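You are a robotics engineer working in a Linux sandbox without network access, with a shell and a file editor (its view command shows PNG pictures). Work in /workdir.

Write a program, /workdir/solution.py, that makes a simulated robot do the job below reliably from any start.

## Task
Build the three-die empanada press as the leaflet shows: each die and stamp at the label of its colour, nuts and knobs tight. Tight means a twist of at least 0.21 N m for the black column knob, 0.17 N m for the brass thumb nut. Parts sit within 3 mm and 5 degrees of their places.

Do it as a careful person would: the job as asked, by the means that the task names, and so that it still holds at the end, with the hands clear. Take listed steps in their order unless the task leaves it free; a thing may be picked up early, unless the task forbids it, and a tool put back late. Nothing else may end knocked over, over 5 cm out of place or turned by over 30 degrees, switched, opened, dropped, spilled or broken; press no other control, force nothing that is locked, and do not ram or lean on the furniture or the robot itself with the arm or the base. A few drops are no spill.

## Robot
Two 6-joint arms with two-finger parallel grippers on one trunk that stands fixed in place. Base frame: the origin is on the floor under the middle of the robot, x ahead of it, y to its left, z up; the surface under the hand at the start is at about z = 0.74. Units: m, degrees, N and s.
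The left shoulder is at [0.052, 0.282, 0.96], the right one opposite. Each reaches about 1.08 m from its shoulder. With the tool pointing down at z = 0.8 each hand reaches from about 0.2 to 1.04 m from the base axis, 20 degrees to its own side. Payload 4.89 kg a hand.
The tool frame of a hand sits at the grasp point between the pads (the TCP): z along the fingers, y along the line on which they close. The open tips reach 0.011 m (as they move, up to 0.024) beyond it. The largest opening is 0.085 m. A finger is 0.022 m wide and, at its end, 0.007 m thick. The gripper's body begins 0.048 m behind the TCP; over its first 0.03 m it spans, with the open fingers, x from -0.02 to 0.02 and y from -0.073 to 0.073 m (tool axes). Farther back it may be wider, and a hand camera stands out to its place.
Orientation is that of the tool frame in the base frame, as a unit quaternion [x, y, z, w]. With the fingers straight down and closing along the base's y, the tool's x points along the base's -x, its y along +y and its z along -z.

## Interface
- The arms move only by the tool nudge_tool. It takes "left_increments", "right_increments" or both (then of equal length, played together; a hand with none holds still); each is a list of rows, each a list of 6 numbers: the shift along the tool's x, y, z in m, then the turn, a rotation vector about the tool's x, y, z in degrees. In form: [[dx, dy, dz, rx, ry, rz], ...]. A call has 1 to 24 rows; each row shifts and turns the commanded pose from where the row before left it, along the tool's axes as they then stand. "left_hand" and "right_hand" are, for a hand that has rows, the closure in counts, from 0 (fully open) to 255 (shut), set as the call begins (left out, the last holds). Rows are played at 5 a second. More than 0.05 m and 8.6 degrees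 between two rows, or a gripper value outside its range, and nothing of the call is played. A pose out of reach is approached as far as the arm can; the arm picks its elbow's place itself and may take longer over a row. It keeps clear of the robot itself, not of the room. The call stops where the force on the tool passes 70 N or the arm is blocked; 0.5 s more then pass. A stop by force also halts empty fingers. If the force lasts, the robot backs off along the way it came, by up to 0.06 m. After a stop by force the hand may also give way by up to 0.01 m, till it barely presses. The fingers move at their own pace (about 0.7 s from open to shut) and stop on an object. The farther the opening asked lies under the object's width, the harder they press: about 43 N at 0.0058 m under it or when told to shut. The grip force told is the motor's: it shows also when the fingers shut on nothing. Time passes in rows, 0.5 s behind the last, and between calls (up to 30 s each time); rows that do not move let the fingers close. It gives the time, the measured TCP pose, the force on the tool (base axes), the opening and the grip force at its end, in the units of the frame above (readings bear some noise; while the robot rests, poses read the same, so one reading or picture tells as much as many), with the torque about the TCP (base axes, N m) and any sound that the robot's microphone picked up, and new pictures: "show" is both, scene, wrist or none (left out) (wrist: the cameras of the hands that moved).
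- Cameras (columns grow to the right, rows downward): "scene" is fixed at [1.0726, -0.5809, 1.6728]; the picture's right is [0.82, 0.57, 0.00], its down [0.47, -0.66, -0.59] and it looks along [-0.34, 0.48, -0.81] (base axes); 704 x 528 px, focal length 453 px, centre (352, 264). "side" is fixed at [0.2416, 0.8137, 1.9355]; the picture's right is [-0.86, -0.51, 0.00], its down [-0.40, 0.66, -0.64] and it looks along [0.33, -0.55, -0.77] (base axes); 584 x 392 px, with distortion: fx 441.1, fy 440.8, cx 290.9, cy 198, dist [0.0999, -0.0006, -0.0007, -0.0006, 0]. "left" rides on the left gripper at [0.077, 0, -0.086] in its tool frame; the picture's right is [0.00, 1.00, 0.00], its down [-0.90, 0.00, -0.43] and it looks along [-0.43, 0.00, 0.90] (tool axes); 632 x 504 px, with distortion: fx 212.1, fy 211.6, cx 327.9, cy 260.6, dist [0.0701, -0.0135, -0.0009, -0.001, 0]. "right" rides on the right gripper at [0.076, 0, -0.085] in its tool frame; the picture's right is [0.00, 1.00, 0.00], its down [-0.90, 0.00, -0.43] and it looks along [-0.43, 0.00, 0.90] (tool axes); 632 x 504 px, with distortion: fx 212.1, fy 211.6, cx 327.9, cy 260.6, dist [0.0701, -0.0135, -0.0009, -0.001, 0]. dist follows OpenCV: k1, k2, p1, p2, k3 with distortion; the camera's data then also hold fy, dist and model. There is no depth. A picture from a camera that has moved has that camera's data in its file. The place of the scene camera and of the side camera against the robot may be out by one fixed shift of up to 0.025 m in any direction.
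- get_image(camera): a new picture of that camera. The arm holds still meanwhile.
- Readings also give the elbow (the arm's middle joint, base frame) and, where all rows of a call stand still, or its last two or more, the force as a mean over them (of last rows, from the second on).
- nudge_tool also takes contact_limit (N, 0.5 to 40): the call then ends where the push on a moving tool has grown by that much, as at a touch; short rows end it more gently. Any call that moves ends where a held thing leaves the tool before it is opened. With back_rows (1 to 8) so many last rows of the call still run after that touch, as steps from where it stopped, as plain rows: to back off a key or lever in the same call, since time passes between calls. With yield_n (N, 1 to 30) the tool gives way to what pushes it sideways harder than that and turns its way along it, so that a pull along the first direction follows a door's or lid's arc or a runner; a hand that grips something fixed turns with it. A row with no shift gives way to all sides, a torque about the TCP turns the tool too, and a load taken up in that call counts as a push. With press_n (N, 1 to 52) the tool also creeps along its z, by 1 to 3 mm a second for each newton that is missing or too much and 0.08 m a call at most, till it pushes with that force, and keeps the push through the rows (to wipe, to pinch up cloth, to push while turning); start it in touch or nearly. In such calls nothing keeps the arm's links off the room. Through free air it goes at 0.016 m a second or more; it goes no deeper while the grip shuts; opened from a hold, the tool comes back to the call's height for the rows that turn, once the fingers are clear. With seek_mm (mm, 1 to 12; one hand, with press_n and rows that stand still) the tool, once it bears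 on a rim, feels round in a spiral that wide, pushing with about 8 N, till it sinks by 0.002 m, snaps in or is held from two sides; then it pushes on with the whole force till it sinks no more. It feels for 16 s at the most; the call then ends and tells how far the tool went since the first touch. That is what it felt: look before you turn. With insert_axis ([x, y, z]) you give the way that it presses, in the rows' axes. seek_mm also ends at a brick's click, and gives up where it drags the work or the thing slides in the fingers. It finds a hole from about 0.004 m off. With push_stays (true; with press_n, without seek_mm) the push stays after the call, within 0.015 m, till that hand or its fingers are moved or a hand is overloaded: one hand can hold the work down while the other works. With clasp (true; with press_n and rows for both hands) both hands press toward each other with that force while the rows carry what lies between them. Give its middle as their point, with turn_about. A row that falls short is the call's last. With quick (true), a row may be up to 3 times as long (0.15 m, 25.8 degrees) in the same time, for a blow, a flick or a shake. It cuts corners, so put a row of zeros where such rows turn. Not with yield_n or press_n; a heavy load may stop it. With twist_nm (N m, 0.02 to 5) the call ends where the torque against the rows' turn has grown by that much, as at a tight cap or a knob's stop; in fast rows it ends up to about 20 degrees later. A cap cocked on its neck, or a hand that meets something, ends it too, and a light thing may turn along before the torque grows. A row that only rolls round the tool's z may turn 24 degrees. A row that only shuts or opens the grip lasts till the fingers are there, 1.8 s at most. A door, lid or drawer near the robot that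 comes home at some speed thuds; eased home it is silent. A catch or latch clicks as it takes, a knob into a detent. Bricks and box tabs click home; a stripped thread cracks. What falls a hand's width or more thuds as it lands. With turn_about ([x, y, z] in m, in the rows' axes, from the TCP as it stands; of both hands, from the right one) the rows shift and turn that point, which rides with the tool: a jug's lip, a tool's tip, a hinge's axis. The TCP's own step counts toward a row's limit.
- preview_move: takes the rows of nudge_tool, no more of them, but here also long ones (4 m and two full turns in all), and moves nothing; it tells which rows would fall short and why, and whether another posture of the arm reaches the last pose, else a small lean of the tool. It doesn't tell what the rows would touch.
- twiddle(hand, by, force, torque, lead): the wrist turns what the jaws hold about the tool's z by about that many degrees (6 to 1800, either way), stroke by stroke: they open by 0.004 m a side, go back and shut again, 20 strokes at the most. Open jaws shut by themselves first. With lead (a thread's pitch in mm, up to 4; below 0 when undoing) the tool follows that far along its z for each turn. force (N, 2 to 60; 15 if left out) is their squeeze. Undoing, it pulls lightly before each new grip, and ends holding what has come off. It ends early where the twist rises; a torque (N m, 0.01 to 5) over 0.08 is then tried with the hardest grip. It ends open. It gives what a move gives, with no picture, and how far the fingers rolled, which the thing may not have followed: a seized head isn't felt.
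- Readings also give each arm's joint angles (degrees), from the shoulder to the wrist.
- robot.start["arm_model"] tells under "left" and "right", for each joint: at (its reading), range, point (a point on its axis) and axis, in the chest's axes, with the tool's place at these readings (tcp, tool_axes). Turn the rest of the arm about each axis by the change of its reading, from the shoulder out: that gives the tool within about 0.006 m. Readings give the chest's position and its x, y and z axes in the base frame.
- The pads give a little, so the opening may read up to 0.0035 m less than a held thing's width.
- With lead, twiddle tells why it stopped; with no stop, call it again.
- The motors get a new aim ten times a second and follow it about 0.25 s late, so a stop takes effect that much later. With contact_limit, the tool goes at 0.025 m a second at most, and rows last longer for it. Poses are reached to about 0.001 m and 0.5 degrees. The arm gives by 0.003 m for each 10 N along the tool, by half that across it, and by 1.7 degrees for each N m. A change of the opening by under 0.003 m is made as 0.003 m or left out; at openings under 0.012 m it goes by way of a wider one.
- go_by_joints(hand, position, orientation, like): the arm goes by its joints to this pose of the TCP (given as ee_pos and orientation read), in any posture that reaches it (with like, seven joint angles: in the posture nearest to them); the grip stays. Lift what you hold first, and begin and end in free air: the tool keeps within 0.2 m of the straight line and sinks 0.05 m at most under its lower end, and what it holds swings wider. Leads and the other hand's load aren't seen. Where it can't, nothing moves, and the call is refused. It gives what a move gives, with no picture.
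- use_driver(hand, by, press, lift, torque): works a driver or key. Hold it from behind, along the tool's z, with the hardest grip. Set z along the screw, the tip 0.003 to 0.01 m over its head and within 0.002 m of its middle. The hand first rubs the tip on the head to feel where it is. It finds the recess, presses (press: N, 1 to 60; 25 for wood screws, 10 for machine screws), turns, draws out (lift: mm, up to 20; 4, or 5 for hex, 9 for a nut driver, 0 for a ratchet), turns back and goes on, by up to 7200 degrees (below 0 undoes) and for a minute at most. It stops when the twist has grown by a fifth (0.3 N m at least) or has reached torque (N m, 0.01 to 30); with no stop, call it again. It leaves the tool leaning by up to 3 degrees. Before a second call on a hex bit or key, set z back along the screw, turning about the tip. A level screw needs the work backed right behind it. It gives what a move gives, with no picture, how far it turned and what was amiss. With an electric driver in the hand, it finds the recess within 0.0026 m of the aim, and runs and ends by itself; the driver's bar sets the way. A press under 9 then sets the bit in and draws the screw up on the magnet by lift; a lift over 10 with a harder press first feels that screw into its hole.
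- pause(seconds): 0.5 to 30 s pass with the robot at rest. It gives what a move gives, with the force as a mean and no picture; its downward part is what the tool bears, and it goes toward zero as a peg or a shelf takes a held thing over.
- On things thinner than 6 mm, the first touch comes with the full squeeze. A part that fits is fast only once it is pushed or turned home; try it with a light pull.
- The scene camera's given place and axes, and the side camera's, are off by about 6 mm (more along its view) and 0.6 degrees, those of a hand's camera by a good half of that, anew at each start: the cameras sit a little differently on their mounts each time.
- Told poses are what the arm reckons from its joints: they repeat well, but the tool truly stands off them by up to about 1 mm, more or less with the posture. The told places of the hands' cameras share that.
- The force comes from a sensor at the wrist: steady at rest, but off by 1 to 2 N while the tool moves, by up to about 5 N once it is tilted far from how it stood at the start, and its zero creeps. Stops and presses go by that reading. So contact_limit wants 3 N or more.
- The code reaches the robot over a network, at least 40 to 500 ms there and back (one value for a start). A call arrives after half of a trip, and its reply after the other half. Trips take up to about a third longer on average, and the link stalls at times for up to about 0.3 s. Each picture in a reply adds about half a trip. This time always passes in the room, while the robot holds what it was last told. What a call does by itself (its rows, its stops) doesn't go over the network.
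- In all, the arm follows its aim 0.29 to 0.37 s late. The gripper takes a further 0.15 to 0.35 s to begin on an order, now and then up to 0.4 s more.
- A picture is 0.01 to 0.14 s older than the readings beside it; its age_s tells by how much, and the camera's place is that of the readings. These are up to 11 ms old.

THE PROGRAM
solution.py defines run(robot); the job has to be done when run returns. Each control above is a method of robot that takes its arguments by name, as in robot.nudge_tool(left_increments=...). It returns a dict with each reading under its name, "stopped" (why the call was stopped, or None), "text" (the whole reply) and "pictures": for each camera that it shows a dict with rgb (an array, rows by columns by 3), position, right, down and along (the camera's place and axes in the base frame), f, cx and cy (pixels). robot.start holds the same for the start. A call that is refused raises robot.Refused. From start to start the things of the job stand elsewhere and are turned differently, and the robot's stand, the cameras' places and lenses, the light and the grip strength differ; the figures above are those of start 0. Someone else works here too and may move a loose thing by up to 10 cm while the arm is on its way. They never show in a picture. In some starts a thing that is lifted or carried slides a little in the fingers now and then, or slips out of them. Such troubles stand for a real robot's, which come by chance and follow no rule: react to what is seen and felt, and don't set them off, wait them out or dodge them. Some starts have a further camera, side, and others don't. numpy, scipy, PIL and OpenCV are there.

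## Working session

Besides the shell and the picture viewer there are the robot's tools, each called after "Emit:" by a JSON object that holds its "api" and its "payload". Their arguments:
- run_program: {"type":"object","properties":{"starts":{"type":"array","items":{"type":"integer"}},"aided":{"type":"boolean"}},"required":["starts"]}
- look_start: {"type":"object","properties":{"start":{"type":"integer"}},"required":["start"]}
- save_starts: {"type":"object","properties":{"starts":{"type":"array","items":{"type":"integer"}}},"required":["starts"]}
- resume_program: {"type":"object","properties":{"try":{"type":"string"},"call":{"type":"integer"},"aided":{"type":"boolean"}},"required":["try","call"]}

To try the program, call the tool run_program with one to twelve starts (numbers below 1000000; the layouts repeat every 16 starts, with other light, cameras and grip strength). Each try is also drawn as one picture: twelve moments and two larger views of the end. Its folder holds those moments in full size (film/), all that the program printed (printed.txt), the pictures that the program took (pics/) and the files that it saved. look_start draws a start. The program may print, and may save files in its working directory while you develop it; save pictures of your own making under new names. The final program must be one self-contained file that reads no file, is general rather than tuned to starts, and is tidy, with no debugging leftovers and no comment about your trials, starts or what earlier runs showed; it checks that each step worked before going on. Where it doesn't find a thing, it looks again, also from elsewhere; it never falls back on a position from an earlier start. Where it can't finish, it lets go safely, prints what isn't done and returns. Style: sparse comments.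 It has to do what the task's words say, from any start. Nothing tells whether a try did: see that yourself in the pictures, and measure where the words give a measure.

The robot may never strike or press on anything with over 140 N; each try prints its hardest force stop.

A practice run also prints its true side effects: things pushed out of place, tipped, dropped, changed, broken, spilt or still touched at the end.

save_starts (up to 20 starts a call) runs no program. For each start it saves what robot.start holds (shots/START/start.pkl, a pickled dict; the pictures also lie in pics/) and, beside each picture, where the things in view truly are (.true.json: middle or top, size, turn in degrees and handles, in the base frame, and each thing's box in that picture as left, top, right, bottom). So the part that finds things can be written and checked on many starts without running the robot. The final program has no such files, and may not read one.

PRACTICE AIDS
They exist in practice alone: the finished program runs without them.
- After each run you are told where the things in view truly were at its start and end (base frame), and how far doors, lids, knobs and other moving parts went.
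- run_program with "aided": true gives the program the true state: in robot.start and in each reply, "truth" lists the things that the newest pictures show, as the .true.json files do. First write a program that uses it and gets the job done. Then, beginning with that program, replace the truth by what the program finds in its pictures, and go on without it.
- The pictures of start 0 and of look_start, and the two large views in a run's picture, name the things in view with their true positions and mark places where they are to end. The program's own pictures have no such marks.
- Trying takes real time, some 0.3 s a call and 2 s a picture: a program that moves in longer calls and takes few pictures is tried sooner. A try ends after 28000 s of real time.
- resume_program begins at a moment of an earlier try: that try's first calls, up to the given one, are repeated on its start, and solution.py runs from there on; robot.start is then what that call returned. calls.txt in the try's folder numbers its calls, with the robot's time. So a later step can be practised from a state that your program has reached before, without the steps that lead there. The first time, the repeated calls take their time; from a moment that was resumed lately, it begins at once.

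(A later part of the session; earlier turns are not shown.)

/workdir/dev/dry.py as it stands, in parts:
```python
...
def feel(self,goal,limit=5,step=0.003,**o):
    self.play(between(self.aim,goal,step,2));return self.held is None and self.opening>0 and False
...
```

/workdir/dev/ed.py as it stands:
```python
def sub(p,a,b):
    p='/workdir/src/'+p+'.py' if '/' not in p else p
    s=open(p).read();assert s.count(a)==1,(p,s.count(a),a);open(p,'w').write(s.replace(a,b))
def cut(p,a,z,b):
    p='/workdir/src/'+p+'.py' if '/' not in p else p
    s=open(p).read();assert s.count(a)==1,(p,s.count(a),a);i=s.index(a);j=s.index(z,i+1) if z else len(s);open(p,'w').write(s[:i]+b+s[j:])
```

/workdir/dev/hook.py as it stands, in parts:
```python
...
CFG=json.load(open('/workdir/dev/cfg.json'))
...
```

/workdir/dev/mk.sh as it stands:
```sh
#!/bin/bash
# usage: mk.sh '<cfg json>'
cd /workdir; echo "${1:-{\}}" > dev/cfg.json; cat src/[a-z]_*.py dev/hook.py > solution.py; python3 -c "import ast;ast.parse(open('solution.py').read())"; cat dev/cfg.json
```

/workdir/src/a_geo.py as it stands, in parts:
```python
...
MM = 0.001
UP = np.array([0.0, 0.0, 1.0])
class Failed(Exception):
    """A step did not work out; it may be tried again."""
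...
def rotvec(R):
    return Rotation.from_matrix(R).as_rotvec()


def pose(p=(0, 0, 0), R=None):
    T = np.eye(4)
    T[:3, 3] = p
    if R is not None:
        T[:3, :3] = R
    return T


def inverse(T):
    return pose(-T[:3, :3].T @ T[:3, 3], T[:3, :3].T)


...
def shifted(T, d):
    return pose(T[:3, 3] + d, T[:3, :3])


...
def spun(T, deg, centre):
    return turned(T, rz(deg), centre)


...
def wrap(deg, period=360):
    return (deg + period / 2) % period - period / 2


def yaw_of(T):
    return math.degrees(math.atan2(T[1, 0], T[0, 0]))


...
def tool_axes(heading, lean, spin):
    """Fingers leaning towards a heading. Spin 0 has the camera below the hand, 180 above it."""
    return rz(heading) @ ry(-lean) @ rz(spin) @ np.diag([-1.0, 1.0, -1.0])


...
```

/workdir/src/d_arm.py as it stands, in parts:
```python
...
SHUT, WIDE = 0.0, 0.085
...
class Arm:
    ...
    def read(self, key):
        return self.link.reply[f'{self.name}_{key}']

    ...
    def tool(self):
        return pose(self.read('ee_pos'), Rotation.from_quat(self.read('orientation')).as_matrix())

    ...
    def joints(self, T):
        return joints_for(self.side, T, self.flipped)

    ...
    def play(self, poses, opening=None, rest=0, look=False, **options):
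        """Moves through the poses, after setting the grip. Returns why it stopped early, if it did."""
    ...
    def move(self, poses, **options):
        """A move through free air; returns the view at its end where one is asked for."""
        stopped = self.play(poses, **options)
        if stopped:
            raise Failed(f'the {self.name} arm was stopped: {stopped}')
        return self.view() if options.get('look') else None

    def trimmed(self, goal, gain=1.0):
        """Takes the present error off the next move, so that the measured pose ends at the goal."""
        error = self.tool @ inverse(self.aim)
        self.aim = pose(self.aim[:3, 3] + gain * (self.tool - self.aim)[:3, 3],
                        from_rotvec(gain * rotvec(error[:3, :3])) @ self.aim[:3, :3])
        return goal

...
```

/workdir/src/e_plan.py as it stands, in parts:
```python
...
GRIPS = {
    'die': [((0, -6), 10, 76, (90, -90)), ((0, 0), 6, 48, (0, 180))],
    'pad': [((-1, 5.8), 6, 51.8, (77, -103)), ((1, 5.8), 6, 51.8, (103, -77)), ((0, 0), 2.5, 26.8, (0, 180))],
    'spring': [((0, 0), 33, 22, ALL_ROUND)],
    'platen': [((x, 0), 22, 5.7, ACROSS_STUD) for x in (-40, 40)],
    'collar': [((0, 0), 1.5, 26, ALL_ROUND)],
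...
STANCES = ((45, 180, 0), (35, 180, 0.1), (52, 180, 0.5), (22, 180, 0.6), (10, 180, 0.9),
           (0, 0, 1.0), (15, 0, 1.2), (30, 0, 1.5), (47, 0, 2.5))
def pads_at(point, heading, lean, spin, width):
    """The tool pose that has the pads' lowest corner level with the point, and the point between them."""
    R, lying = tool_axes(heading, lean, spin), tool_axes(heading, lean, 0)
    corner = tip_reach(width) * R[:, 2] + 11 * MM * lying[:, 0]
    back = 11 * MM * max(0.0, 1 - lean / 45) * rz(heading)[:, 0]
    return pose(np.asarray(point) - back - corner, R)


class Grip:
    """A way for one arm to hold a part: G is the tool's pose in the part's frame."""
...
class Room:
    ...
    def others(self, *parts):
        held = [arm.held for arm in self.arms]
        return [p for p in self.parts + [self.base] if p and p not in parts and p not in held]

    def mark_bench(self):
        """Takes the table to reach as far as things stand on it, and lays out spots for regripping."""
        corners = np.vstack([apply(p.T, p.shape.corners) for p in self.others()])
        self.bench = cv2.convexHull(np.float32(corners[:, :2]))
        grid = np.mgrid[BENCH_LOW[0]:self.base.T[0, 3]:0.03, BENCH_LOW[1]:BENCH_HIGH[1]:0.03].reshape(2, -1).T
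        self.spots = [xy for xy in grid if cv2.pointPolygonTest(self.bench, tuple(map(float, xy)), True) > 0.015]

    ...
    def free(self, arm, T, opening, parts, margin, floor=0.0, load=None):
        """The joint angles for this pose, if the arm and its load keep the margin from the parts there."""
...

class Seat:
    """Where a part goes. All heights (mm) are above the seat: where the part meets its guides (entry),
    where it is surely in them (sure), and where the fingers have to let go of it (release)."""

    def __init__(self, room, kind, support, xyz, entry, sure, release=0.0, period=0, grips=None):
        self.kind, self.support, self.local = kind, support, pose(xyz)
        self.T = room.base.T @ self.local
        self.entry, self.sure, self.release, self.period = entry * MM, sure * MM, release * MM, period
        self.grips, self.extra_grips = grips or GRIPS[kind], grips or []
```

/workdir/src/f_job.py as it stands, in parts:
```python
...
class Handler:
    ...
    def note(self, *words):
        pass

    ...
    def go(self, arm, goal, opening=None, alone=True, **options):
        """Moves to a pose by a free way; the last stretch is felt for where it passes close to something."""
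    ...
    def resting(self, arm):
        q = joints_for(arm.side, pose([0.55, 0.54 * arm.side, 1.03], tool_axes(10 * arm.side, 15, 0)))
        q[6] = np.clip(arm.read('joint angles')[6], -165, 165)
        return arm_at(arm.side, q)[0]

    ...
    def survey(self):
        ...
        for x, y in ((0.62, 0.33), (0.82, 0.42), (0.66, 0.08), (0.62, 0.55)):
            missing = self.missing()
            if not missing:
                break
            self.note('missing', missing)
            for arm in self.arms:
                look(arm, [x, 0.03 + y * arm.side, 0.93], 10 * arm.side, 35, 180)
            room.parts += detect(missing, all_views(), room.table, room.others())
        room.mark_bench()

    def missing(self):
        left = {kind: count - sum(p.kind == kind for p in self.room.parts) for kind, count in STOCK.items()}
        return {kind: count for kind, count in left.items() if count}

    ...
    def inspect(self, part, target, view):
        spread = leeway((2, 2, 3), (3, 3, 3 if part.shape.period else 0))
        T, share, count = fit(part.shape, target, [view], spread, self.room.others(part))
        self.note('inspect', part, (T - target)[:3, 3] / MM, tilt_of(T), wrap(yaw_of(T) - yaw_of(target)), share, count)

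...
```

Emit:
{"api": "run_program", "payload": {"starts": [0,14,2,13]}}

```text
start 0: the program ran to its end; ended at 437 s after 135 calls; force stops 0; side effects: none; picture: runs/015_start0/film.png
truly, at the start (base frame, m): red empanada die middle [0.641, 0.282, 0.75], turned 66.0 degrees; ejector pad middle [0.69, 0.385, 0.746], turned -113.0 degrees; red flavour stamp middle [0.678, -0.203, 0.757], turned -96.0 degrees; yellow empanada die middle [0.819, 0.201, 0.75], turned -90.0 degrees; ejector pad middle [0.664, 0.489, 0.746], turned -178.0 degrees; yellow flavour stamp middle [0.661, -0.132, 0.757], turned -109.0 degrees; green empanada die middle [0.866, 0.427, 0.75], turned -62.0 degrees; ejector pad middle [0.829, 0.059, 0.746], turned -105.0 degrees; green flavour stamp middle [0.684, -0.329, 0.757], turned -7.0 degrees; crimping platen middle [0.733, 0.043, 0.763], turned -92.0 degrees; blue clamp bar middle [0.908, 0.304, 0.745], turned -9.0 degrees; return spring middle [0.791, 0.45, 0.767], turned 59.0 degrees; stop collar middle [0.879, -0.502, 0.744], turned 31.0 degrees; return spring middle [0.648, 0.539, 0.767], turned -130.0 degrees; stop collar middle [0.65, -0.412, 0.744], turned -113.0 degrees; black column knob middle [0.873, -0.345, 0.751], turned 14.0 degrees
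truly, at the end (base frame, m): red empanada die middle [0.93, 0.11, 0.768], turned -90.0 degrees; ejector pad middle [0.933, 0.029, 0.773], turned -88.0 degrees; red flavour stamp middle [0.678, -0.203, 0.757], turned -96.0 degrees; yellow empanada die middle [0.93, 0.029, 0.768], turned -90.0 degrees; ejector pad middle [0.934, 0.109, 0.773], turned -90.0 degrees; yellow flavour stamp middle [0.661, -0.132, 0.757], turned -109.0 degrees; green empanada die middle [0.93, -0.05, 0.768], turned -90.0 degrees; ejector pad middle [0.934, -0.051, 0.773], turned -90.0 degrees; green flavour stamp middle [0.684, -0.329, 0.757], turned -7.0 degrees; crimping platen middle [0.93, 0.029, 0.831], turned -90.0 degrees; blue clamp bar middle [0.908, 0.304, 0.745], turned -9.0 degrees; return spring middle [0.932, -0.117, 0.785], turned 62.0 degrees; stop collar middle [0.879, -0.502, 0.744], turned 31.0 degrees; return spring middle [0.929, 0.174, 0.785], turned -164.0 degrees; stop collar middle [0.65, -0.412, 0.744], turned -113.0 degrees; black column knob middle [0.873, -0.345, 0.751], turned 14.0 degrees
^^^^^^^^^^^^^^^^^^^
  File "solution.py", line 771, in move
    raise Failed(f'the {self.name} arm was stopped: {stopped}')
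<run_path>.Failed: the left arm was stopped: the hand fell short of its aim

start 14: the program ran to its end; ended at 425 s after 151 calls; force stops 0; side effects: none; picture: runs/015_start14/film.png
truly, at the start (base frame, m): red empanada die middle [0.737, 0.329, 0.75], turned -68.0 degrees; ejector pad middle [0.862, 0.32, 0.746], turned -123.0 degrees; red flavour stamp middle [0.842, -0.209, 0.757], turned -147.0 degrees; yellow empanada die middle [0.961, 0.392, 0.75], turned -109.0 degrees; ejector pad middle [0.916, 0.132, 0.746], turned -147.0 degrees; yellow flavour stamp middle [0.731, -0.18, 0.757], turned -12.0 degrees; green empanada die middle [0.795, 0.442, 0.75], turned 34.0 degrees; ejector pad middle [0.938, 0.51, 0.746], turned -32.0 degrees; green flavour stamp middle [0.734, -0.234, 0.757], turned 120.0 degrees; crimping platen middle [0.732, 0.092, 0.763], turned -93.0 degrees; blue clamp bar middle [0.891, -0.013, 0.745], turned -90.0 degrees; return spring middle [0.84, 0.522, 0.767], turned -79.0 degrees; stop collar middle [0.955, -0.251, 0.744], turned 169.0 degrees; return spring middle [0.717, 0.484, 0.767], turned -90.0 degrees; stop collar middle [0.945, -0.188, 0.744], turned -13.0 degrees; black column knob middle [0.908, -0.302, 0.751], turned -102.0 degrees
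truly, at the end (base frame, m): red empanada die middle [1.03, 0.16, 0.768], turned -90.0 degrees; ejector pad middle [1.033, 0.08, 0.773], turned -91.0 degrees; red flavour stamp middle [0.842, -0.209, 0.757], turned -147.0 degrees; yellow empanada die middle [1.03, 0.079, 0.768], turned -90.0 degrees; ejector pad middle [1.034, 0.0, 0.773], turned -89.0 degrees; yellow flavour stamp middle [0.731, -0.18, 0.757], turned -12.0 degrees; green empanada die middle [1.03, 0.0, 0.768], turned -89.0 degrees; ejector pad middle [1.032, 0.16, 0.773], turned -90.0 degrees; green flavour stamp middle [0.734, -0.234, 0.757], turned 120.0 degrees; crimping platen middle [1.031, 0.079, 0.831], turned -90.0 degrees; blue clamp bar middle [0.891, -0.013, 0.745], turned -90.0 degrees; return spring middle [1.03, 0.225, 0.785], turned -94.0 degrees; stop collar middle [1.03, -0.066, 0.827], turned 169.0 degrees; return spring middle [1.029, -0.065, 0.785], turned -120.0 degrees; stop collar middle [1.03, 0.224, 0.829], turned -7.0 degrees; black column knob middle [0.908, -0.302, 0.751], turned -102.0 degrees

start 2: the program ran to its end; ended at 568 s after 190 calls; force stops 0; side effects: none; picture: runs/015_start2/film.png
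truly, at the start (base frame, m): red empanada die middle [0.71, 0.379, 0.75], turned -85.0 degrees; ejector pad middle [0.998, 0.494, 0.746], turned 146.0 degrees; red flavour stamp middle [0.7, -0.102, 0.757], turned 65.0 degrees; yellow empanada die middle [0.797, 0.254, 0.75], turned -55.0 degrees; ejector pad middle [0.677, 0.604, 0.746], turned -78.0 degrees; yellow flavour stamp middle [0.707, -0.047, 0.757], turned 177.0 degrees; green empanada die middle [0.853, 0.362, 0.75], turned -39.0 degrees; ejector pad middle [0.695, 0.483, 0.746], turned -58.0 degrees; green flavour stamp middle [0.792, -0.235, 0.757], turned -144.0 degrees; crimping platen middle [0.686, 0.158, 0.763], turned -90.0 degrees; blue clamp bar middle [0.872, -0.02, 0.745], turned -104.0 degrees; return spring middle [0.646, 0.541, 0.767], turned -13.0 degrees; stop collar middle [0.758, 0.017, 0.744], turned 25.0 degrees; return spring middle [0.903, 0.258, 0.767], turned -19.0 degrees; stop collar middle [0.898, -0.241, 0.744], turned -106.0 degrees; black column knob middle [0.872, -0.339, 0.751], turned 153.0 degrees
truly, at the end (base frame, m): red empanada die middle [0.98, 0.21, 0.768], turned -90.0 degrees; ejector pad middle [0.984, 0.13, 0.773], turned -90.0 degrees; red flavour stamp middle [0.7, -0.102, 0.757], turned 65.0 degrees; yellow empanada die middle [0.98, 0.13, 0.768], turned -90.0 degrees; ejector pad middle [0.983, 0.21, 0.773], turned -90.0 degrees; yellow flavour stamp middle [0.707, -0.047, 0.757], turned 177.0 degrees; green empanada die middle [0.98, 0.05, 0.768], turned -90.0 degrees; ejector pad middle [0.983, 0.049, 0.773], turned -89.0 degrees; green flavour stamp middle [0.792, -0.235, 0.757], turned -144.0 degrees; crimping platen middle [0.98, 0.129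, 0.831], turned -90.0 degrees; blue clamp bar middle [0.872, -0.02, 0.745], turned -104.0 degrees; return spring middle [0.98, 0.274, 0.785], turned -43.0 degrees; stop collar middle [0.98, 0.275, 0.829], turned 26.0 degrees; return spring middle [0.979, -0.015, 0.785], turned -35.0 degrees; stop collar middle [0.98, -0.015, 0.827], turned -91.0 degrees; black column knob middle [0.98, 0.275, 0.851], turned 82.0 degrees

start 13: the program ran to its end; ended at 504 s after 169 calls; force stops 0; side effects: none; picture: runs/015_start13/film.png
truly, at the start (base frame, m): red empanada die middle [0.716, 0.121, 0.75], turned 150.0 degrees; ejector pad middle [1.014, 0.201, 0.746], turned 98.0 degrees; red flavour stamp middle [0.681, -0.309, 0.757], turned -100.0 degrees; yellow empanada die middle [0.83, 0.127, 0.75], turned 76.0 degrees; ejector pad middle [0.672, 0.394, 0.746], turned 17.0 degrees; yellow flavour stamp middle [0.759, -0.382, 0.757], turned -86.0 degrees; green empanada die middle [0.862, 0.322, 0.75], turned -68.0 degrees; ejector pad middle [0.637, 0.213, 0.746], turned -102.0 degrees; green flavour stamp middle [0.749, -0.469, 0.757], turned -34.0 degrees; crimping platen middle [0.652, -0.105, 0.763], turned -88.0 degrees; blue clamp bar middle [0.759, -0.108, 0.745], turned 84.0 degrees; return spring middle [0.836, 0.025, 0.767], turned 24.0 degrees; stop collar middle [0.777, -0.293, 0.744], turned 82.0 degrees; return spring middle [0.827, 0.433, 0.767], turned 91.0 degrees; stop collar middle [0.644, -0.502, 0.744], turned -176.0 degrees; black column knob middle [0.661, -0.42, 0.751], turned -66.0 degrees
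truly, at the end (base frame, m): red empanada die middle [0.93, 0.01, 0.768], turned -90.0 degrees; ejector pad middle [0.934, -0.151, 0.773], turned -90.0 degrees; red flavour stamp middle [0.681, -0.309, 0.757], turned -100.0 degrees; yellow empanada die middle [0.93, -0.07, 0.768], turned -90.0 degrees; ejector pad middle [0.932, 0.01, 0.773], turned -91.0 degrees; yellow flavour stamp middle [0.759, -0.382, 0.757], turned -86.0 degrees; green empanada die middle [0.93, -0.15, 0.768], turned -90.0 degrees; ejector pad middle [0.934, -0.071, 0.773], turned -89.0 degrees; green flavour stamp middle [0.749, -0.469, 0.757], turned -34.0 degrees; crimping platen middle [0.93, -0.07, 0.831], turned -90.0 degrees; blue clamp bar middle [0.759, -0.108, 0.745], turned 84.0 degrees; return spring middle [0.929, -0.216, 0.785], turned 11.0 degrees; stop collar middle [0.93, 0.074, 0.829], turned 97.0 degrees; return spring middle [0.93, 0.074, 0.785], turned 76.0 degrees; stop collar middle [0.93, -0.216, 0.827], turned -146.0 degrees; black column knob middle [0.93, 0.075, 0.851], turned -34.0 degrees
```

```bash
cd /workdir; for s in 0 14 2 13; do echo == $s; sed -n '/DONE spring 2/,$p' runs/015_start$s/log.txt | grep -v '^  \|^Trace\|refit\|aim ' | cut -c1-130; done; grep -h 'seek\|missing\|found\|!' runs/015_*/log.txt | cut -c1-120
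```

```text
== 0
124 384 DONE spring 2 cpu 31
124 384 plan platen (left,(-40,0),22,45,180) 60 direct
128 397 grasp platen [0.09 0.06 -0.25] 5.50 [-0.3 1.2 0.9]
129 402 hold platen [0.62 -0.17 0.38] [-0.3 -0.22 0.1] 0.80 170
132 408 down 2.67 [0.365 -0.464] [-1.7 0.8 -4.3]
133    ! the left tool went since the first touch: [-0.0009, -0.0003, -0.0005]
133 425 seek 0.08 [1.2 -1.1] [-1.1 2.2 3.6]
134 429 inspect platen [0.2 -0.6 -1.3] 0.52 0.09 0.82 136
134 429 DONE platen cpu 33
134 429 plan collar (left,(0,0),1.50,45,180) -30 direct
^^^^^^^
<run_path>.Failed: the left arm was stopped: the hand fell short of its aim
== 14
111 305 DONE spring 2 cpu 23
111 305 plan platen (left,(40,0),22,45,180) 60 direct
115 316 grasp platen [-0.22 0.56 0.15] 5.40 [-1 -1.8 0.4]
116 320 hold platen [-0.94 0.36 0.63] [0.1 1.4 -1.6] 0.68 124
119 324 down 7.86 [0.193 0.311] [-1.4 -2.4 -4.8]
120    ! the left tool went since the first touch: [0.0, -0.0004, -0.0002]
120 343 seek -0.69 [-1.3 -0.1] [-2.4 -2.3 2.5]
121 346 inspect platen [0.12 -0.13 0.07] 0.95 0.05 0.81 128
121 346 DONE platen cpu 24
121 346 plan collar (left,(0,0),1.50,52,180) -45 direct
125 356 grasp collar [-0.47 -0.32 0.14] 24.50 [-1 -3 0.8]
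126 361 hold collar [-0.38 0.44 0.27] [-0.02 0.24 -0] 0.82 36
128 366 down 1.00 [0.196 -0.421] [-1.6 -2.4 5.1]
129 368 inspect collar [-0.13 -0.76 0.5] 0.69 0.00 0.92 44
129 368 DONE collar 1 cpu 25
129 368 plan collar (right,(0,0),1.50,45,180) 30 direct
135 384 grasp collar [0.26 0.34 -0.47] 25.80 [1.8 1.1 0.9]
136 388 hold collar [-0.46 0.04 -0.35] [0.02 0.26 0] 0.92 38
139 393 down -0.36 [-0.141 0.198] [2.8 1.4 2]
140 396 inspect collar [0.12 0.38 -0.98] 0.40 -0.00 0.90 46
140 396 DONE collar 2 cpu 26
140 396 plan knob (left,(0,0),7,45,180) -15 direct
146 414 grasp knob [0.19 -0.26 -0.54] 32.00 [-1.8 -1.5 0.5]
147 419 hold knob [0.05 0.11 -0.52] [-0.03 -0.14 0] 0.64 20
150 423 down 1.08 [-0.085 0.211] [-2.7 0.2 0.6]
151 425 inspect knob [0.21 -0.4 -0.51] 0.23 0.00 0.74 24
151 425 DONE knob 1 cpu 27
== 2
145 423 DONE spring 2 cpu 49
145 423 plan platen (left,(40,0),22,45,180) 60 direct
150 438 grasp platen [-0.03 -0.07 -0.35] 5.60 [1.5 -1.4 -2.2]
151 443 hold platen [0.8 0.4 1.2] [-0.07 0.86 -0.83] 0.49 121
153 446 down 20.98 [-0.429 0.627] [1.4 -1.8 -7.1]
154    ! the left tool went since the first touch: [-0.0011, -0.0002, -0.0003]
154 464 seek 0.40 [-0.951 0.326] [0.2 -1.7 -0.1]
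155 468 inspect platen [-0.07 -0.28 -0.72] 0.35 0.09 0.86 107
155 468 DONE platen cpu 51
155 468 plan collar (left,(0,0),1.50,35,180) 15 direct
160 483 grasp collar [0.01 0.16 -0.3] 25.70 [-0.19 -0.5 -0.02]
161 488 hold collar [-0.03 0.56 -0.13] [-0.06 -0.06 0] 0.86 28
163 492 down 0.88 [-0.604 0.194] [-0.7 -0.4 3.2]
164 495 inspect collar [-0.18 -0.03 -0.57] 0.14 -0.00 0.81 36
164 495 DONE collar 1 cpu 54
164 495 plan collar (right,(0,0),1.50,45,180) -15 direct
169 508 grasp collar [0.14 -0.19 -0.57] 26.00 [2.1 -1.6 -0.9]
170 512 hold collar [-0.31 0.32 -0.34] [-0.01 0.26 -0] 0.93 39
172 517 down 0.07 [0.595 -0.261] [2 -1.5 -0.7]
173 519 inspect collar [0.4 -0.01 -0.37] 0.12 0.00 0.93 43
173 519 DONE collar 2 cpu 54
173 519 plan knob (right,(0,0),7,22,180) 135 [0.82 -0.02]
177 532 grasp knob [-0 0.1 -1.1] 29.50 [-0.5 0.4 1]
180 541 plan knob (left,(0,0),7,45,180) 90 direct
185 557 grasp knob [0.13 0.49 0.66] 29.50 [0 -1.4 -0.6]
186 562 hold knob [0.11 0.14 -0.2] [-0.04 -0.02 0] 0.62 16
189 565 down 1.03 [-0.241 0.6] [-0.2 -0.4 0.3]
190 568 inspect knob [-0.08 -0.12 -0.17] 0.04 0.00 0.71 24
190 568 DONE knob 1 cpu 57
== 13
134 406 DONE spring 2 cpu 32
134 406 plan platen (right,(40,0),22,45,180) 85 direct
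138 418 grasp platen [0.06 0.22 0.4] 5.60 [-0.3 1.9 2.4]
139 422 hold platen [0.1 0.9 1.3] [0.62 0.02 0.18] 0.73 199
142 427 down 0.19 [0.008 0.259] [0.3 1.1 0.8]
143 430 inspect platen [-0.45 0.13 0.46] 0.37 -0.13 0.74 186
143 430 DONE platen cpu 34
143 430 plan collar (right,(0,0),1.50,45,180) -15 direct
147 441 grasp collar [-0.49 0.71 0.48] 25.60 [-0.1 1.7 2.6]
148 446 hold collar [-0.19 0.59 0.24] [-0.05 0.09 -0] 0.95 35
150 451 down 0.83 [0.306 -0.447] [-0.1 2 5.8]
151 454 inspect collar [0.04 -0.65 0.18] 0.06 -0.00 0.97 40
151 454 DONE collar 1 cpu 35
151 454 plan collar (right,(0,0),1.50,45,180) -45 direct
155 466 grasp collar [0.14 0.01 -0.22] 26.00 [-0.3 1.1 2.7]
156 472 hold collar [-0.23 0.44 0.18] [-0.04 0.09 -0] 0.97 35
159 477 down -0.29 [0.573 -0.036] [0 2.2 4.6]
160 480 inspect collar [0.1 -0.08 0.05] 0.23 0.00 0.95 40
160 480 DONE collar 2 cpu 36
160 480 plan knob (right,(0,0),7,45,180) -30 direct
164 491 grasp knob [0.4 0.4 -0.29] 31.60 [-0.4 1.4 2.6]
165 497 hold knob [-0.47 0.17 -0.63] [-0.04 -0.15 -0] 0.59 20
168 501 down 0.43 [0.083 0.52] [0.2 1.9 3]
169 503 inspect knob [0.21 0.08 -0.51] 0.18 0.00 0.81 24
169 503 DONE knob 1 cpu 38
133    ! the left tool went since the first touch: [-0.0009, -0.0003, -0.0005]
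133 425 seek 0.08 [1.2 -1.1] [-1.1 2.2 3.6]
75    ! the left tool went since the first touch: [0.0036, -0.0001, -0.0034] | stopped in row 2 (left hand): it sank and
75 214 seek 4.89 [4.6 -0.1] [-2 -1.3 7.4]
120    ! the left tool went since the first touch: [0.0, -0.0004, -0.0002]
120 343 seek -0.69 [-1.3 -0.1] [-2.4 -2.3 2.5]
24 73 missing {'platen': 1}
27 97 missing {'platen': 1}
31 116 missing {'platen': 1}
154    ! the left tool went since the first touch: [-0.0011, -0.0002, -0.0003]
154 464 seek 0.40 [-0.951 0.326] [0.2 -1.7 -0.1]
```

```bash
cd /workdir; python3 - <<'E'
exec(open('dev/ed.py').read())
sub('f_job',"pose([0.55, 0.54 * arm.side, 1.03], tool_axes(10 * arm.side, 15, 0))","pose([0.47, 0.68 * arm.side, 1.08], tool_axes(40 * arm.side, 10, 0))")
sub('f_job',"""        room.mark_bench()

    def missing""","""        room.mark_bench()
        for arm in self.arms:
            arm.parked = False

    def missing""")
sub('e_plan',"""

class Seat:""","""
    def stroke(self, part, T):
        \"\"\"The longest clockwise run of grips with which a hand can turn the part at this pose.\"\"\"
        _, z, width, _ = GRIPS[part.kind][0]
        best, parts = (0, []), self.others(part)
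        for arm, (lean, spin, _) in itertools.product(self.arms, STANCES):
            run, last = [], None
            for heading in range(180, -540, -8):
                grip = Grip(arm, pads_at([0, 0, (z + 1.5) * MM], heading, lean, spin, width * MM), width * MM, 0)
                q = arm.joints(T @ grip.G)
                if (q is None or q[3] < 22 or abs(q[6]) > 170 or arm.joints(shifted(T @ grip.G, UP * 0.05)) is None
                        or self.free(arm, T @ grip.G, grip.opening, parts, 2.5 * MM) is None):
                    run = []
                    continue
                if run and np.abs(q - last).max() > 20:
                    run = []
                run, last = run + [grip], q
                merit = min(len(run), 32) * (1 - lean / 200) - arm.parked
                if merit > best[0]:
                    best = merit, run
        if len(best[1]) < 4:
            raise Failed(f'no hand can turn the {part}')
        return best[1]


class Seat:""")
E
cd dev; cat > s_knob.py <<'E'
part=[p for p in job.room.parts if p.kind=='knob' and p.fitted][0]
t0=time.process_time()
run_=job.room.stroke(part,shifted(part.T,-UP*0.007));arm=run_[0].arm
job.note('stroke',arm.name,len(run_),run_[0].G[:3,2],run_[-1].G[:3,2],time.process_time()-t0)
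T=arm.frames['base']@inverse(job.room.base.T)@part.T
pitch=1.25*MM
def at(a,turned): return shifted(spun(T@run_[0].G,-a,T[:3,3]),-UP*min(0.007,pitch*turned/360))
def tq():
    return float((np.array(arm.read('moment'))+np.cross(arm.tool[:3,3]-T[:3,3],arm.read('wrist_force')))[2])
span=8*(len(run_)-1);op=run_[0].opening
job.go(arm,shifted(at(0,0),UP*0.035),op);arm.feel(at(0,0),6)
turned_=0
while turned_<3000:
    z=tq();f0=arm.force
    step=8 if turned_+span<1700 else 4
    A=np.arange(step,span+0.1,step)
    st=arm.play([at(a,turned_+a) for a in A],opening=SHUT,twist_nm=0.12)
    a=-wrap(yaw_of(arm.tool@inverse(at(0,0)))+span/2)+span/2
    job.note('stroke',turned_,a,tq()-z,arm.force-f0,arm.opening/MM,arm.read('finger_force'),st)
    turned_+=a
    if st and turned_>1000 and a<span-30:
        arm.aim=arm.tool
        for k in range(24):
            if a+2>span: break
            a+=2;arm.play([at(a,turned_)],rest=1)
            job.note('creep',a,-wrap(yaw_of(arm.tool@inverse(at(0,0)))+span/2)+span/2,tq()-z,arm.force-f0,arm.opening/MM)
            if abs(tq()-z)>CFG['upto']: break
        arm.move([],opening=op);break
    arm.move([at(b,turned_) for b in list(np.arange(a,0,-16))[1:]+[0]],opening=op,quick=True)
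job.inspect(part,shifted(T,-UP*0.007),arm.move([shifted(arm.aim,UP*0.04)],look=True))
E
./mk.sh '{"script":"s_knob.py","upto":1.5,"resume":[["015_start13",169]]}'
```

```text
{"script":"s_knob.py","upto":1.5,"resume":[["015_start13",169]]}
```

Emit:
{"api": "resume_program", "payload": {"try": "015_start13", "call": 169}}

```text
start 13: the program ran to its end; ended at 582 s after 17 calls; force stops 0; side effects: none; picture: runs/016_start13/film.png
truly, at the start (base frame, m): red empanada die middle [0.716, 0.121, 0.75], turned 150.0 degrees; ejector pad middle [1.014, 0.201, 0.746], turned 98.0 degrees; red flavour stamp middle [0.681, -0.309, 0.757], turned -100.0 degrees; yellow empanada die middle [0.83, 0.127, 0.75], turned 76.0 degrees; ejector pad middle [0.672, 0.394, 0.746], turned 17.0 degrees; yellow flavour stamp middle [0.759, -0.382, 0.757], turned -86.0 degrees; green empanada die middle [0.862, 0.322, 0.75], turned -68.0 degrees; ejector pad middle [0.637, 0.213, 0.746], turned -102.0 degrees; green flavour stamp middle [0.749, -0.469, 0.757], turned -34.0 degrees; crimping platen middle [0.652, -0.105, 0.763], turned -88.0 degrees; blue clamp bar middle [0.759, -0.108, 0.745], turned 84.0 degrees; return spring middle [0.836, 0.025, 0.767], turned 24.0 degrees; stop collar middle [0.777, -0.293, 0.744], turned 82.0 degrees; return spring middle [0.827, 0.433, 0.767], turned 91.0 degrees; stop collar middle [0.644, -0.502, 0.744], turned -176.0 degrees; black column knob middle [0.661, -0.42, 0.751], turned -66.0 degrees
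truly, at the end (base frame, m): red empanada die middle [0.93, 0.01, 0.768], turned -90.0 degrees; ejector pad middle [0.934, -0.151, 0.773], turned -90.0 degrees; red flavour stamp middle [0.681, -0.309, 0.757], turned -100.0 degrees; yellow empanada die middle [0.93, -0.07, 0.768], turned -90.0 degrees; ejector pad middle [0.932, 0.01, 0.773], turned -91.0 degrees; yellow flavour stamp middle [0.759, -0.382, 0.757], turned -86.0 degrees; green empanada die middle [0.93, -0.15, 0.768], turned -90.0 degrees; ejector pad middle [0.934, -0.071, 0.773], turned -89.0 degrees; green flavour stamp middle [0.749, -0.469, 0.757], turned -34.0 degrees; crimping platen middle [0.93, -0.07, 0.831], turned -90.0 degrees; blue clamp bar middle [0.759, -0.108, 0.745], turned 84.0 degrees; return spring middle [0.929, -0.216, 0.785], turned 11.0 degrees; stop collar middle [0.93, 0.074, 0.829], turned 97.0 degrees; return spring middle [0.93, 0.074, 0.785], turned 76.0 degrees; stop collar middle [0.93, -0.216, 0.827], turned -146.0 degrees; black column knob middle [0.93, 0.075, 0.848], turned 90.0 degrees
ine 29, in <module>
  File "solution.py", line 771, in move
    raise Failed(f'the {self.name} arm was stopped: {stopped}')
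<run_path>.Failed: the left arm was stopped: the hand fell short of its aim
```

```bash
cd /workdir; cut -c1-220 runs/016_start13/log.txt
```

```text
169 503 resumed /workdir/runs/015_start13/state_169.pkl 0.00
169 503 stroke left 18 [0.47 0.17 -0.87] [-0.22 -0.45 -0.87] 0.52
173 522 stroke 0 135.69 0.01 [-1 7.7 3] 31.60 24.10 None
175 532 stroke 135.69 135.82 -0.02 [1.5 8.3 2] 32.00 23.80 None
177 541 stroke 271.51 135.69 -0.04 [-2.5 11.4 3] 32.00 23.70 None
179 550 stroke 407.20 135.85 0.02 [-1.2 11.2 2.2] 32.00 24.40 None
181 560 stroke 543.05 135.65 0.01 [0.3 10.6 2.2] 32.00 24.10 None
183 569 stroke 678.70 135.62 -0.03 [-0.8 14.1 2.8] 32.00 23.60 None
185 578 stroke 814.32 135.58 -0.01 [-0.4 13.7 2.5] 32.00 23.70 the hand fell short of its aim
Traceback (most recent call last):
  File "solution.py", line 1446, in run
    if CFG.get('script'): exec(open('/workdir/dev/'+CFG['script']).read(),dict(globals(),job=job,robot=robot))
                          ~~~~^^^^^^^^^^^^^^^^^^^^^^^^^^^^^^^^^^^^^^^^^^^^^^^^^^^^^^^^^^^^^^^^^^^^^^^^^^^^^^^^
  File "<string>", line 29, in <module>
  File "solution.py", line 771, in move
    raise Failed(f'the {self.name} arm was stopped: {stopped}')
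<run_path>.Failed: the left arm was stopped: the hand fell short of its aim
```

```bash
cd /workdir/dev; python3 - <<'E'
exec(open('/workdir/dev/ed.py').read())
p='/workdir/dev/s_knob.py'
sub(p,"    turned_+=a\n","    job.note('   err',(arm.tool-at(span,turned_+span))[:3,3]/MM,np.degrees(rotvec((arm.tool@inverse(at(span,0)))[:3,:3])),np.array(arm.read('joint angles')))\n    turned_+=a\n")
sub(p,"opening=op,quick=True)\n","opening=op,quick=True)\n    job.note('   back',(arm.tool-arm.aim)[:3,3]/MM,np.degrees(rotvec((arm.tool@inverse(arm.aim))[:3,:3])),np.array(arm.read('joint angles')))\n    if turned_>500: raise KeyboardInterrupt\n")
E
./mk.sh '{"script":"s_knob.py","upto":1.5,"resume":[["015_start13",169]]}'
```

```text
{"script":"s_knob.py","upto":1.5,"resume":[["015_start13",169]]}
```

Emit:
{"api": "resume_program", "payload": {"try": "015_start13", "call": 169}}

```text
start 13: the program did not end by itself; ended at 559 s after 13 calls; force stops 0; side effects: none; picture: runs/017_start13/film.png
truly, at the start (base frame, m): red empanada die middle [0.716, 0.121, 0.75], turned 150.0 degrees; ejector pad middle [1.014, 0.201, 0.746], turned 98.0 degrees; red flavour stamp middle [0.681, -0.309, 0.757], turned -100.0 degrees; yellow empanada die middle [0.83, 0.127, 0.75], turned 76.0 degrees; ejector pad middle [0.672, 0.394, 0.746], turned 17.0 degrees; yellow flavour stamp middle [0.759, -0.382, 0.757], turned -86.0 degrees; green empanada die middle [0.862, 0.322, 0.75], turned -68.0 degrees; ejector pad middle [0.637, 0.213, 0.746], turned -102.0 degrees; green flavour stamp middle [0.749, -0.469, 0.757], turned -34.0 degrees; crimping platen middle [0.652, -0.105, 0.763], turned -88.0 degrees; blue clamp bar middle [0.759, -0.108, 0.745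], turned 84.0 degrees; return spring middle [0.836, 0.025, 0.767], turned 24.0 degrees; stop collar middle [0.777, -0.293, 0.744], turned 82.0 degrees; return spring middle [0.827, 0.433, 0.767], turned 91.0 degrees; stop collar middle [0.644, -0.502, 0.744], turned -176.0 degrees; black column knob middle [0.661, -0.42, 0.751], turned -66.0 degrees
truly, at the end (base frame, m): red empanada die middle [0.93, 0.01, 0.768], turned -90.0 degrees; ejector pad middle [0.934, -0.151, 0.773], turned -90.0 degrees; red flavour stamp middle [0.681, -0.309, 0.757], turned -100.0 degrees; yellow empanada die middle [0.93, -0.07, 0.768], turned -90.0 degrees; ejector pad middle [0.932, 0.01, 0.773], turned -91.0 degrees; yellow flavour stamp middle [0.759, -0.382, 0.757], turned -86.0 degrees; green empanada die middle [0.93, -0.15, 0.768], turned -90.0 degrees; ejector pad middle [0.934, -0.071, 0.773], turned -89.0 degrees; green flavour stamp middle [0.749, -0.469, 0.757], turned -34.0 degrees; crimping platen middle [0.93, -0.07, 0.831], turned -90.0 degrees; blue clamp bar middle [0.759, -0.108, 0.745], turned 84.0 degrees; return spring middle [0.929, -0.216, 0.785], turned 11.0 degrees; stop collar middle [0.93, 0.074, 0.829], turned 97.0 degrees; return spring middle [0.93, 0.074, 0.785], turned 76.0 degrees; stop collar middle [0.93, -0.216, 0.827], turned -146.0 degrees; black column knob middle [0.93, 0.075, 0.849], turned 117.0 degrees
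```

```bash
cd /workdir; cut -c1-220 runs/017_start13/log.txt
```

```text
169 503 resumed /workdir/runs/015_start13/state_169.pkl 0.00
169 503 stroke left 18 [0.47 0.17 -0.87] [-0.22 -0.45 -0.87] 0.53
173 522 stroke 0 135.85 0.01 [0.3 7.5 4.5] 31.60 24.10 None
173 522    err [0.1 1.4 1.4] [0.08 0.03 0.15] [5.6 66.6 0 31.5 103.7 60.6 -78.8]
174 527    back [-0.2 -1.6 -0.5] [-0.02 -0.04 -0.1] [20.9 72.3 0 21.7 104.8 118.2 68.1]
175 532 stroke 135.85 135.89 0.02 [-1 8.4 2.3] 32.00 23.80 None
175 532    err [0.3 1.5 0.1] [0.39 0.2 0.11] [5.6 66.8 0 31.2 103.4 60.9 -78.7]
176 537    back [-0.3 -2.3 -1.5] [-0.14 0.15 0.02] [20.9 72.7 0 21 104.1 118.1 68.4]
177 542 stroke 271.74 135.64 0.00 [-2.5 10.8 1.7] 32.00 23.60 None
177 542    err [-0.1 2.1 -1] [0.49 0.19 0.36] [5.6 66.8 0 31.4 103.6 61 -78.6]
178 546    back [-0.1 -2.2 -2] [-0.04 0.07 -0.19] [20.9 72.4 0 21.8 104.9 118.1 68]
179    ! stopped in row 6 (left hand): the torque grew by the amount asked; the commanded pose is now the measured one
179 549 stroke 407.38 24.00 0.03 [0.1 -1.7 0.3] 32.00 23.70 stopped in row 6 (left hand): the torque grew by the amount asked; the commanded pose is now the measured one
179 549    err [-6.6 -9.1 -1.6] [0.3 -0.1 112] [19.1 62.5 0 44.5 129 110.8 41]
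180 550    back [-1.6 -1.1 -2.3] [0.13 -0.04 0.35] [21 72.4 0 21.8 104.5 118.4 68.7]
181 555 stroke 431.38 135.53 -0.02 [1.9 9.2 2.3] 29.60 23.60 None
181 555    err [0 2.5 -1.7] [0.22 -0.21 0.47] [5.5 66.3 0 32.8 105 60.8 -78.4]
182 559    back [-1.8 -0.8 -3.6] [-0.01 0.05 0.19] [20.9 72 0 22.8 105.4 118.2 68.4]
```

```bash
cd /workdir/dev; python3 - <<'E'
exec(open('/workdir/dev/ed.py').read())
p='/workdir/dev/s_knob.py'
sub(p,"    if turned_>500: raise KeyboardInterrupt\n","")
sub(p,"twist_nm=0.12","twist_nm=0.18")
sub(p,"    z=tq();f0=arm.force\n","    z=tq();f0=arm.force;arm.trimmed(None)\n")
sub(p,"opening=op,quick=True)","opening=op,quick=True,rest=1)")
sub(p,",np.array(arm.read('joint angles')))\n    turned_",")\n    turned_")
sub(p,",np.array(arm.read('joint angles')))\n",")\n")
sub(p,"if st and turned_>1000 and a<span-30:","if st and turned_>1000 and abs(tq()-z)>0.08 and a<span-20:")
sub(p,"        arm.aim=arm.tool\n","")
E
./mk.sh '{"script":"s_knob.py","upto":1.5,"resume":[["015_start13",169]]}'
```

```text
{"script":"s_knob.py","upto":1.5,"resume":[["015_start13",169]]}
```

Emit:
{"api": "resume_program", "payload": {"try": "015_start13", "call": 169}}

```text
start 13: the program ran to its end; ended at 713 s after 66 calls; force stops 0; side effects: none; picture: runs/018_start13/film.png
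truly, at the start (base frame, m): red empanada die middle [0.716, 0.121, 0.75], turned 150.0 degrees; ejector pad middle [1.014, 0.201, 0.746], turned 98.0 degrees; red flavour stamp middle [0.681, -0.309, 0.757], turned -100.0 degrees; yellow empanada die middle [0.83, 0.127, 0.75], turned 76.0 degrees; ejector pad middle [0.672, 0.394, 0.746], turned 17.0 degrees; yellow flavour stamp middle [0.759, -0.382, 0.757], turned -86.0 degrees; green empanada die middle [0.862, 0.322, 0.75], turned -68.0 degrees; ejector pad middle [0.637, 0.213, 0.746], turned -102.0 degrees; green flavour stamp middle [0.749, -0.469, 0.757], turned -34.0 degrees; crimping platen middle [0.652, -0.105, 0.763], turned -88.0 degrees; blue clamp bar middle [0.759, -0.108, 0.745], turned 84.0 degrees; return spring middle [0.836, 0.025, 0.767], turned 24.0 degrees; stop collar middle [0.777, -0.293, 0.744], turned 82.0 degrees; return spring middle [0.827, 0.433, 0.767], turned 91.0 degrees; stop collar middle [0.644, -0.502, 0.744], turned -176.0 degrees; black column knob middle [0.661, -0.42, 0.751], turned -66.0 degrees
truly, at the end (base frame, m): red empanada die middle [0.93, 0.01, 0.768], turned -90.0 degrees; ejector pad middle [0.934, -0.151, 0.773], turned -90.0 degrees; red flavour stamp middle [0.681, -0.309, 0.757], turned -100.0 degrees; yellow empanada die middle [0.93, -0.07, 0.768], turned -90.0 degrees; ejector pad middle [0.932, 0.01, 0.773], turned -91.0 degrees; yellow flavour stamp middle [0.759, -0.382, 0.757], turned -86.0 degrees; green empanada die middle [0.93, -0.15, 0.768], turned -90.0 degrees; ejector pad middle [0.934, -0.071, 0.773], turned -89.0 degrees; green flavour stamp middle [0.749, -0.469, 0.757], turned -34.0 degrees; crimping platen middle [0.93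, -0.07, 0.831], turned -90.0 degrees; blue clamp bar middle [0.759, -0.108, 0.745], turned 84.0 degrees; return spring middle [0.929, -0.216, 0.785], turned 11.0 degrees; stop collar middle [0.93, 0.074, 0.828], turned 97.0 degrees; return spring middle [0.93, 0.074, 0.785], turned 76.0 degrees; stop collar middle [0.93, -0.216, 0.827], turned -146.0 degrees; black column knob middle [0.93, 0.075, 0.844], turned -62.0 degrees
```

```bash
cd /workdir; grep -v '   err' runs/018_start13/log.txt | cut -c1-130 | awk 'NR<8 || NR>22'
```

```text
169 503 resumed /workdir/runs/015_start13/state_169.pkl 0.00
169 503 stroke left 18 [0.47 0.17 -0.87] [-0.22 -0.45 -0.87] 0.64
173 522 stroke 0 135.83 0.00 [-2.9 5.7 3.7] 31.60 23.50 None
174 527    back [-0.38 -0.37 -0.14] [0.13 0.03 -0.27]
175 532 stroke 135.83 135.52 -0.04 [-0.8 4.9 1.9] 32.00 24.30 None
176 535    back [-0.3 -0.2 -1.2] [-0.03 0.17 0.1]
177 540 stroke 271.35 135.81 0.00 [1.3 4.1 1.5] 32.00 23.40 None
193 611 stroke 1359.35 136.03 -0.04 [-4.3 4.6 1] 31.60 24.00 None
194 615    back [0.12 -0.17 -0.82] [0.09 0.25 -0.02]
195 620 stroke 1495.38 135.96 0.03 [-4 3.7 1.1] 31.60 23.60 None
196 624    back [0.42 -0.77 -0.65] [0.09 -0.27 -0.08]
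198 634 stroke 1631.34 135.75 0.01 [3.9 2.1 1] 31.20 23.80 None
199 638    back [-0.68 0.43 0.53] [-0.31 0.19 0.11]
201 647 stroke 1767.09 135.49 0.03 [0.2 4.8 1] 30.80 23.90 None
202 651    back [-0.78 -0.07 0.3] [0.05 -0.07 0.22]
204 661 stroke 1902.59 135.65 0.02 [1.6 3.9 0.8] 30.80 23.80 None
205 665    back [-0.28 -0.47 0.69] [-0.02 -0.04 -0.1]
207    ! stopped in row 10 (left hand): the torque grew by the amount asked; the commanded pose is now the measured one
207 673 stroke 2038.24 121.35 -0.31 [-1.6 1.6 0.6] 29.60 24.10 stopped in row 10 (left hand): the torque grew by the amount asked;
208 677    back [0.42 0.53 0.59] [0.11 0.04 0.73]
209    ! stopped in row 3 (left hand): the torque grew by the amount asked; the commanded pose is now the measured one
209 679 stroke 2159.59 -0.63 -0.18 [0.4 -0.4 0.5] 31.20 24.10 stopped in row 3 (left hand): the torque grew by the amount asked; t
210 680 creep 1.37 0.44 0.34 [5 -1.2 0.4] 31.20
211 681 creep 3.37 2.46 0.33 [4.3 -0.5 0.3] 31.20
212 682 creep 5.37 4.42 0.35 [3.7 -0.4 0] 31.60
213 684 creep 7.37 6.45 0.28 [3.3 0.4 0.5] 31.60
214 685 creep 9.37 8.54 0.37 [0.4 -1.2 0.3] 31.60
215 686 creep 11.37 10.57 0.33 [2 -1 0] 32.00
216 688 creep 13.37 12.49 0.37 [1.8 -0.9 0.2] 32.00
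217 689 creep 15.37 14.64 0.30 [1.8 -1.2 0.2] 32.00
218 690 creep 17.37 16.88 0.30 [2.3 0 0.5] 32.00
219 692 creep 19.37 18.62 0.27 [-0.4 -0.9 0] 32.00
220 693 creep 21.37 20.84 0.22 [1.8 -0.4 0.1] 32.00
221 694 creep 23.37 22.54 0.16 [0.1 -0.2 0.5] 31.60
222 696 creep 25.37 24.82 0.18 [0.9 -0.3 -0.1] 31.60
223 697 creep 27.37 26.76 0.20 [0.6 -0.8 0.2] 31.20
224 698 creep 29.37 28.54 0.19 [-0.3 -0.5 0] 31.20
225 699 creep 31.37 30.82 0.07 [-1 0 0.6] 30.80
226 701 creep 33.37 32.74 0.02 [-2.7 -0.5 0.1] 30.40
227 702 creep 35.37 34.87 0.03 [-1.4 -1.6 0.3] 30.40
228 703 creep 37.37 36.98 0.11 [-2.1 1.1 0.6] 30.00
229 705 creep 39.37 38.37 0.30 [-2.5 1.2 0] 29.60
230 706 creep 41.37 40.29 0.47 [0.3 0.4 0.5] 29.60
231 707 creep 43.37 42.11 0.47 [-0.4 1.5 1.5] 29.60
232 708 creep 45.37 44.03 0.39 [-0.9 0.6 0.8] 29.60
233 710 creep 47.37 46.07 0.63 [-0.2 -0.5 0.5] 30.00
235 713 inspect knob [1.3 -0.1 -0.7] 0.97 0.00 0.76 43
```

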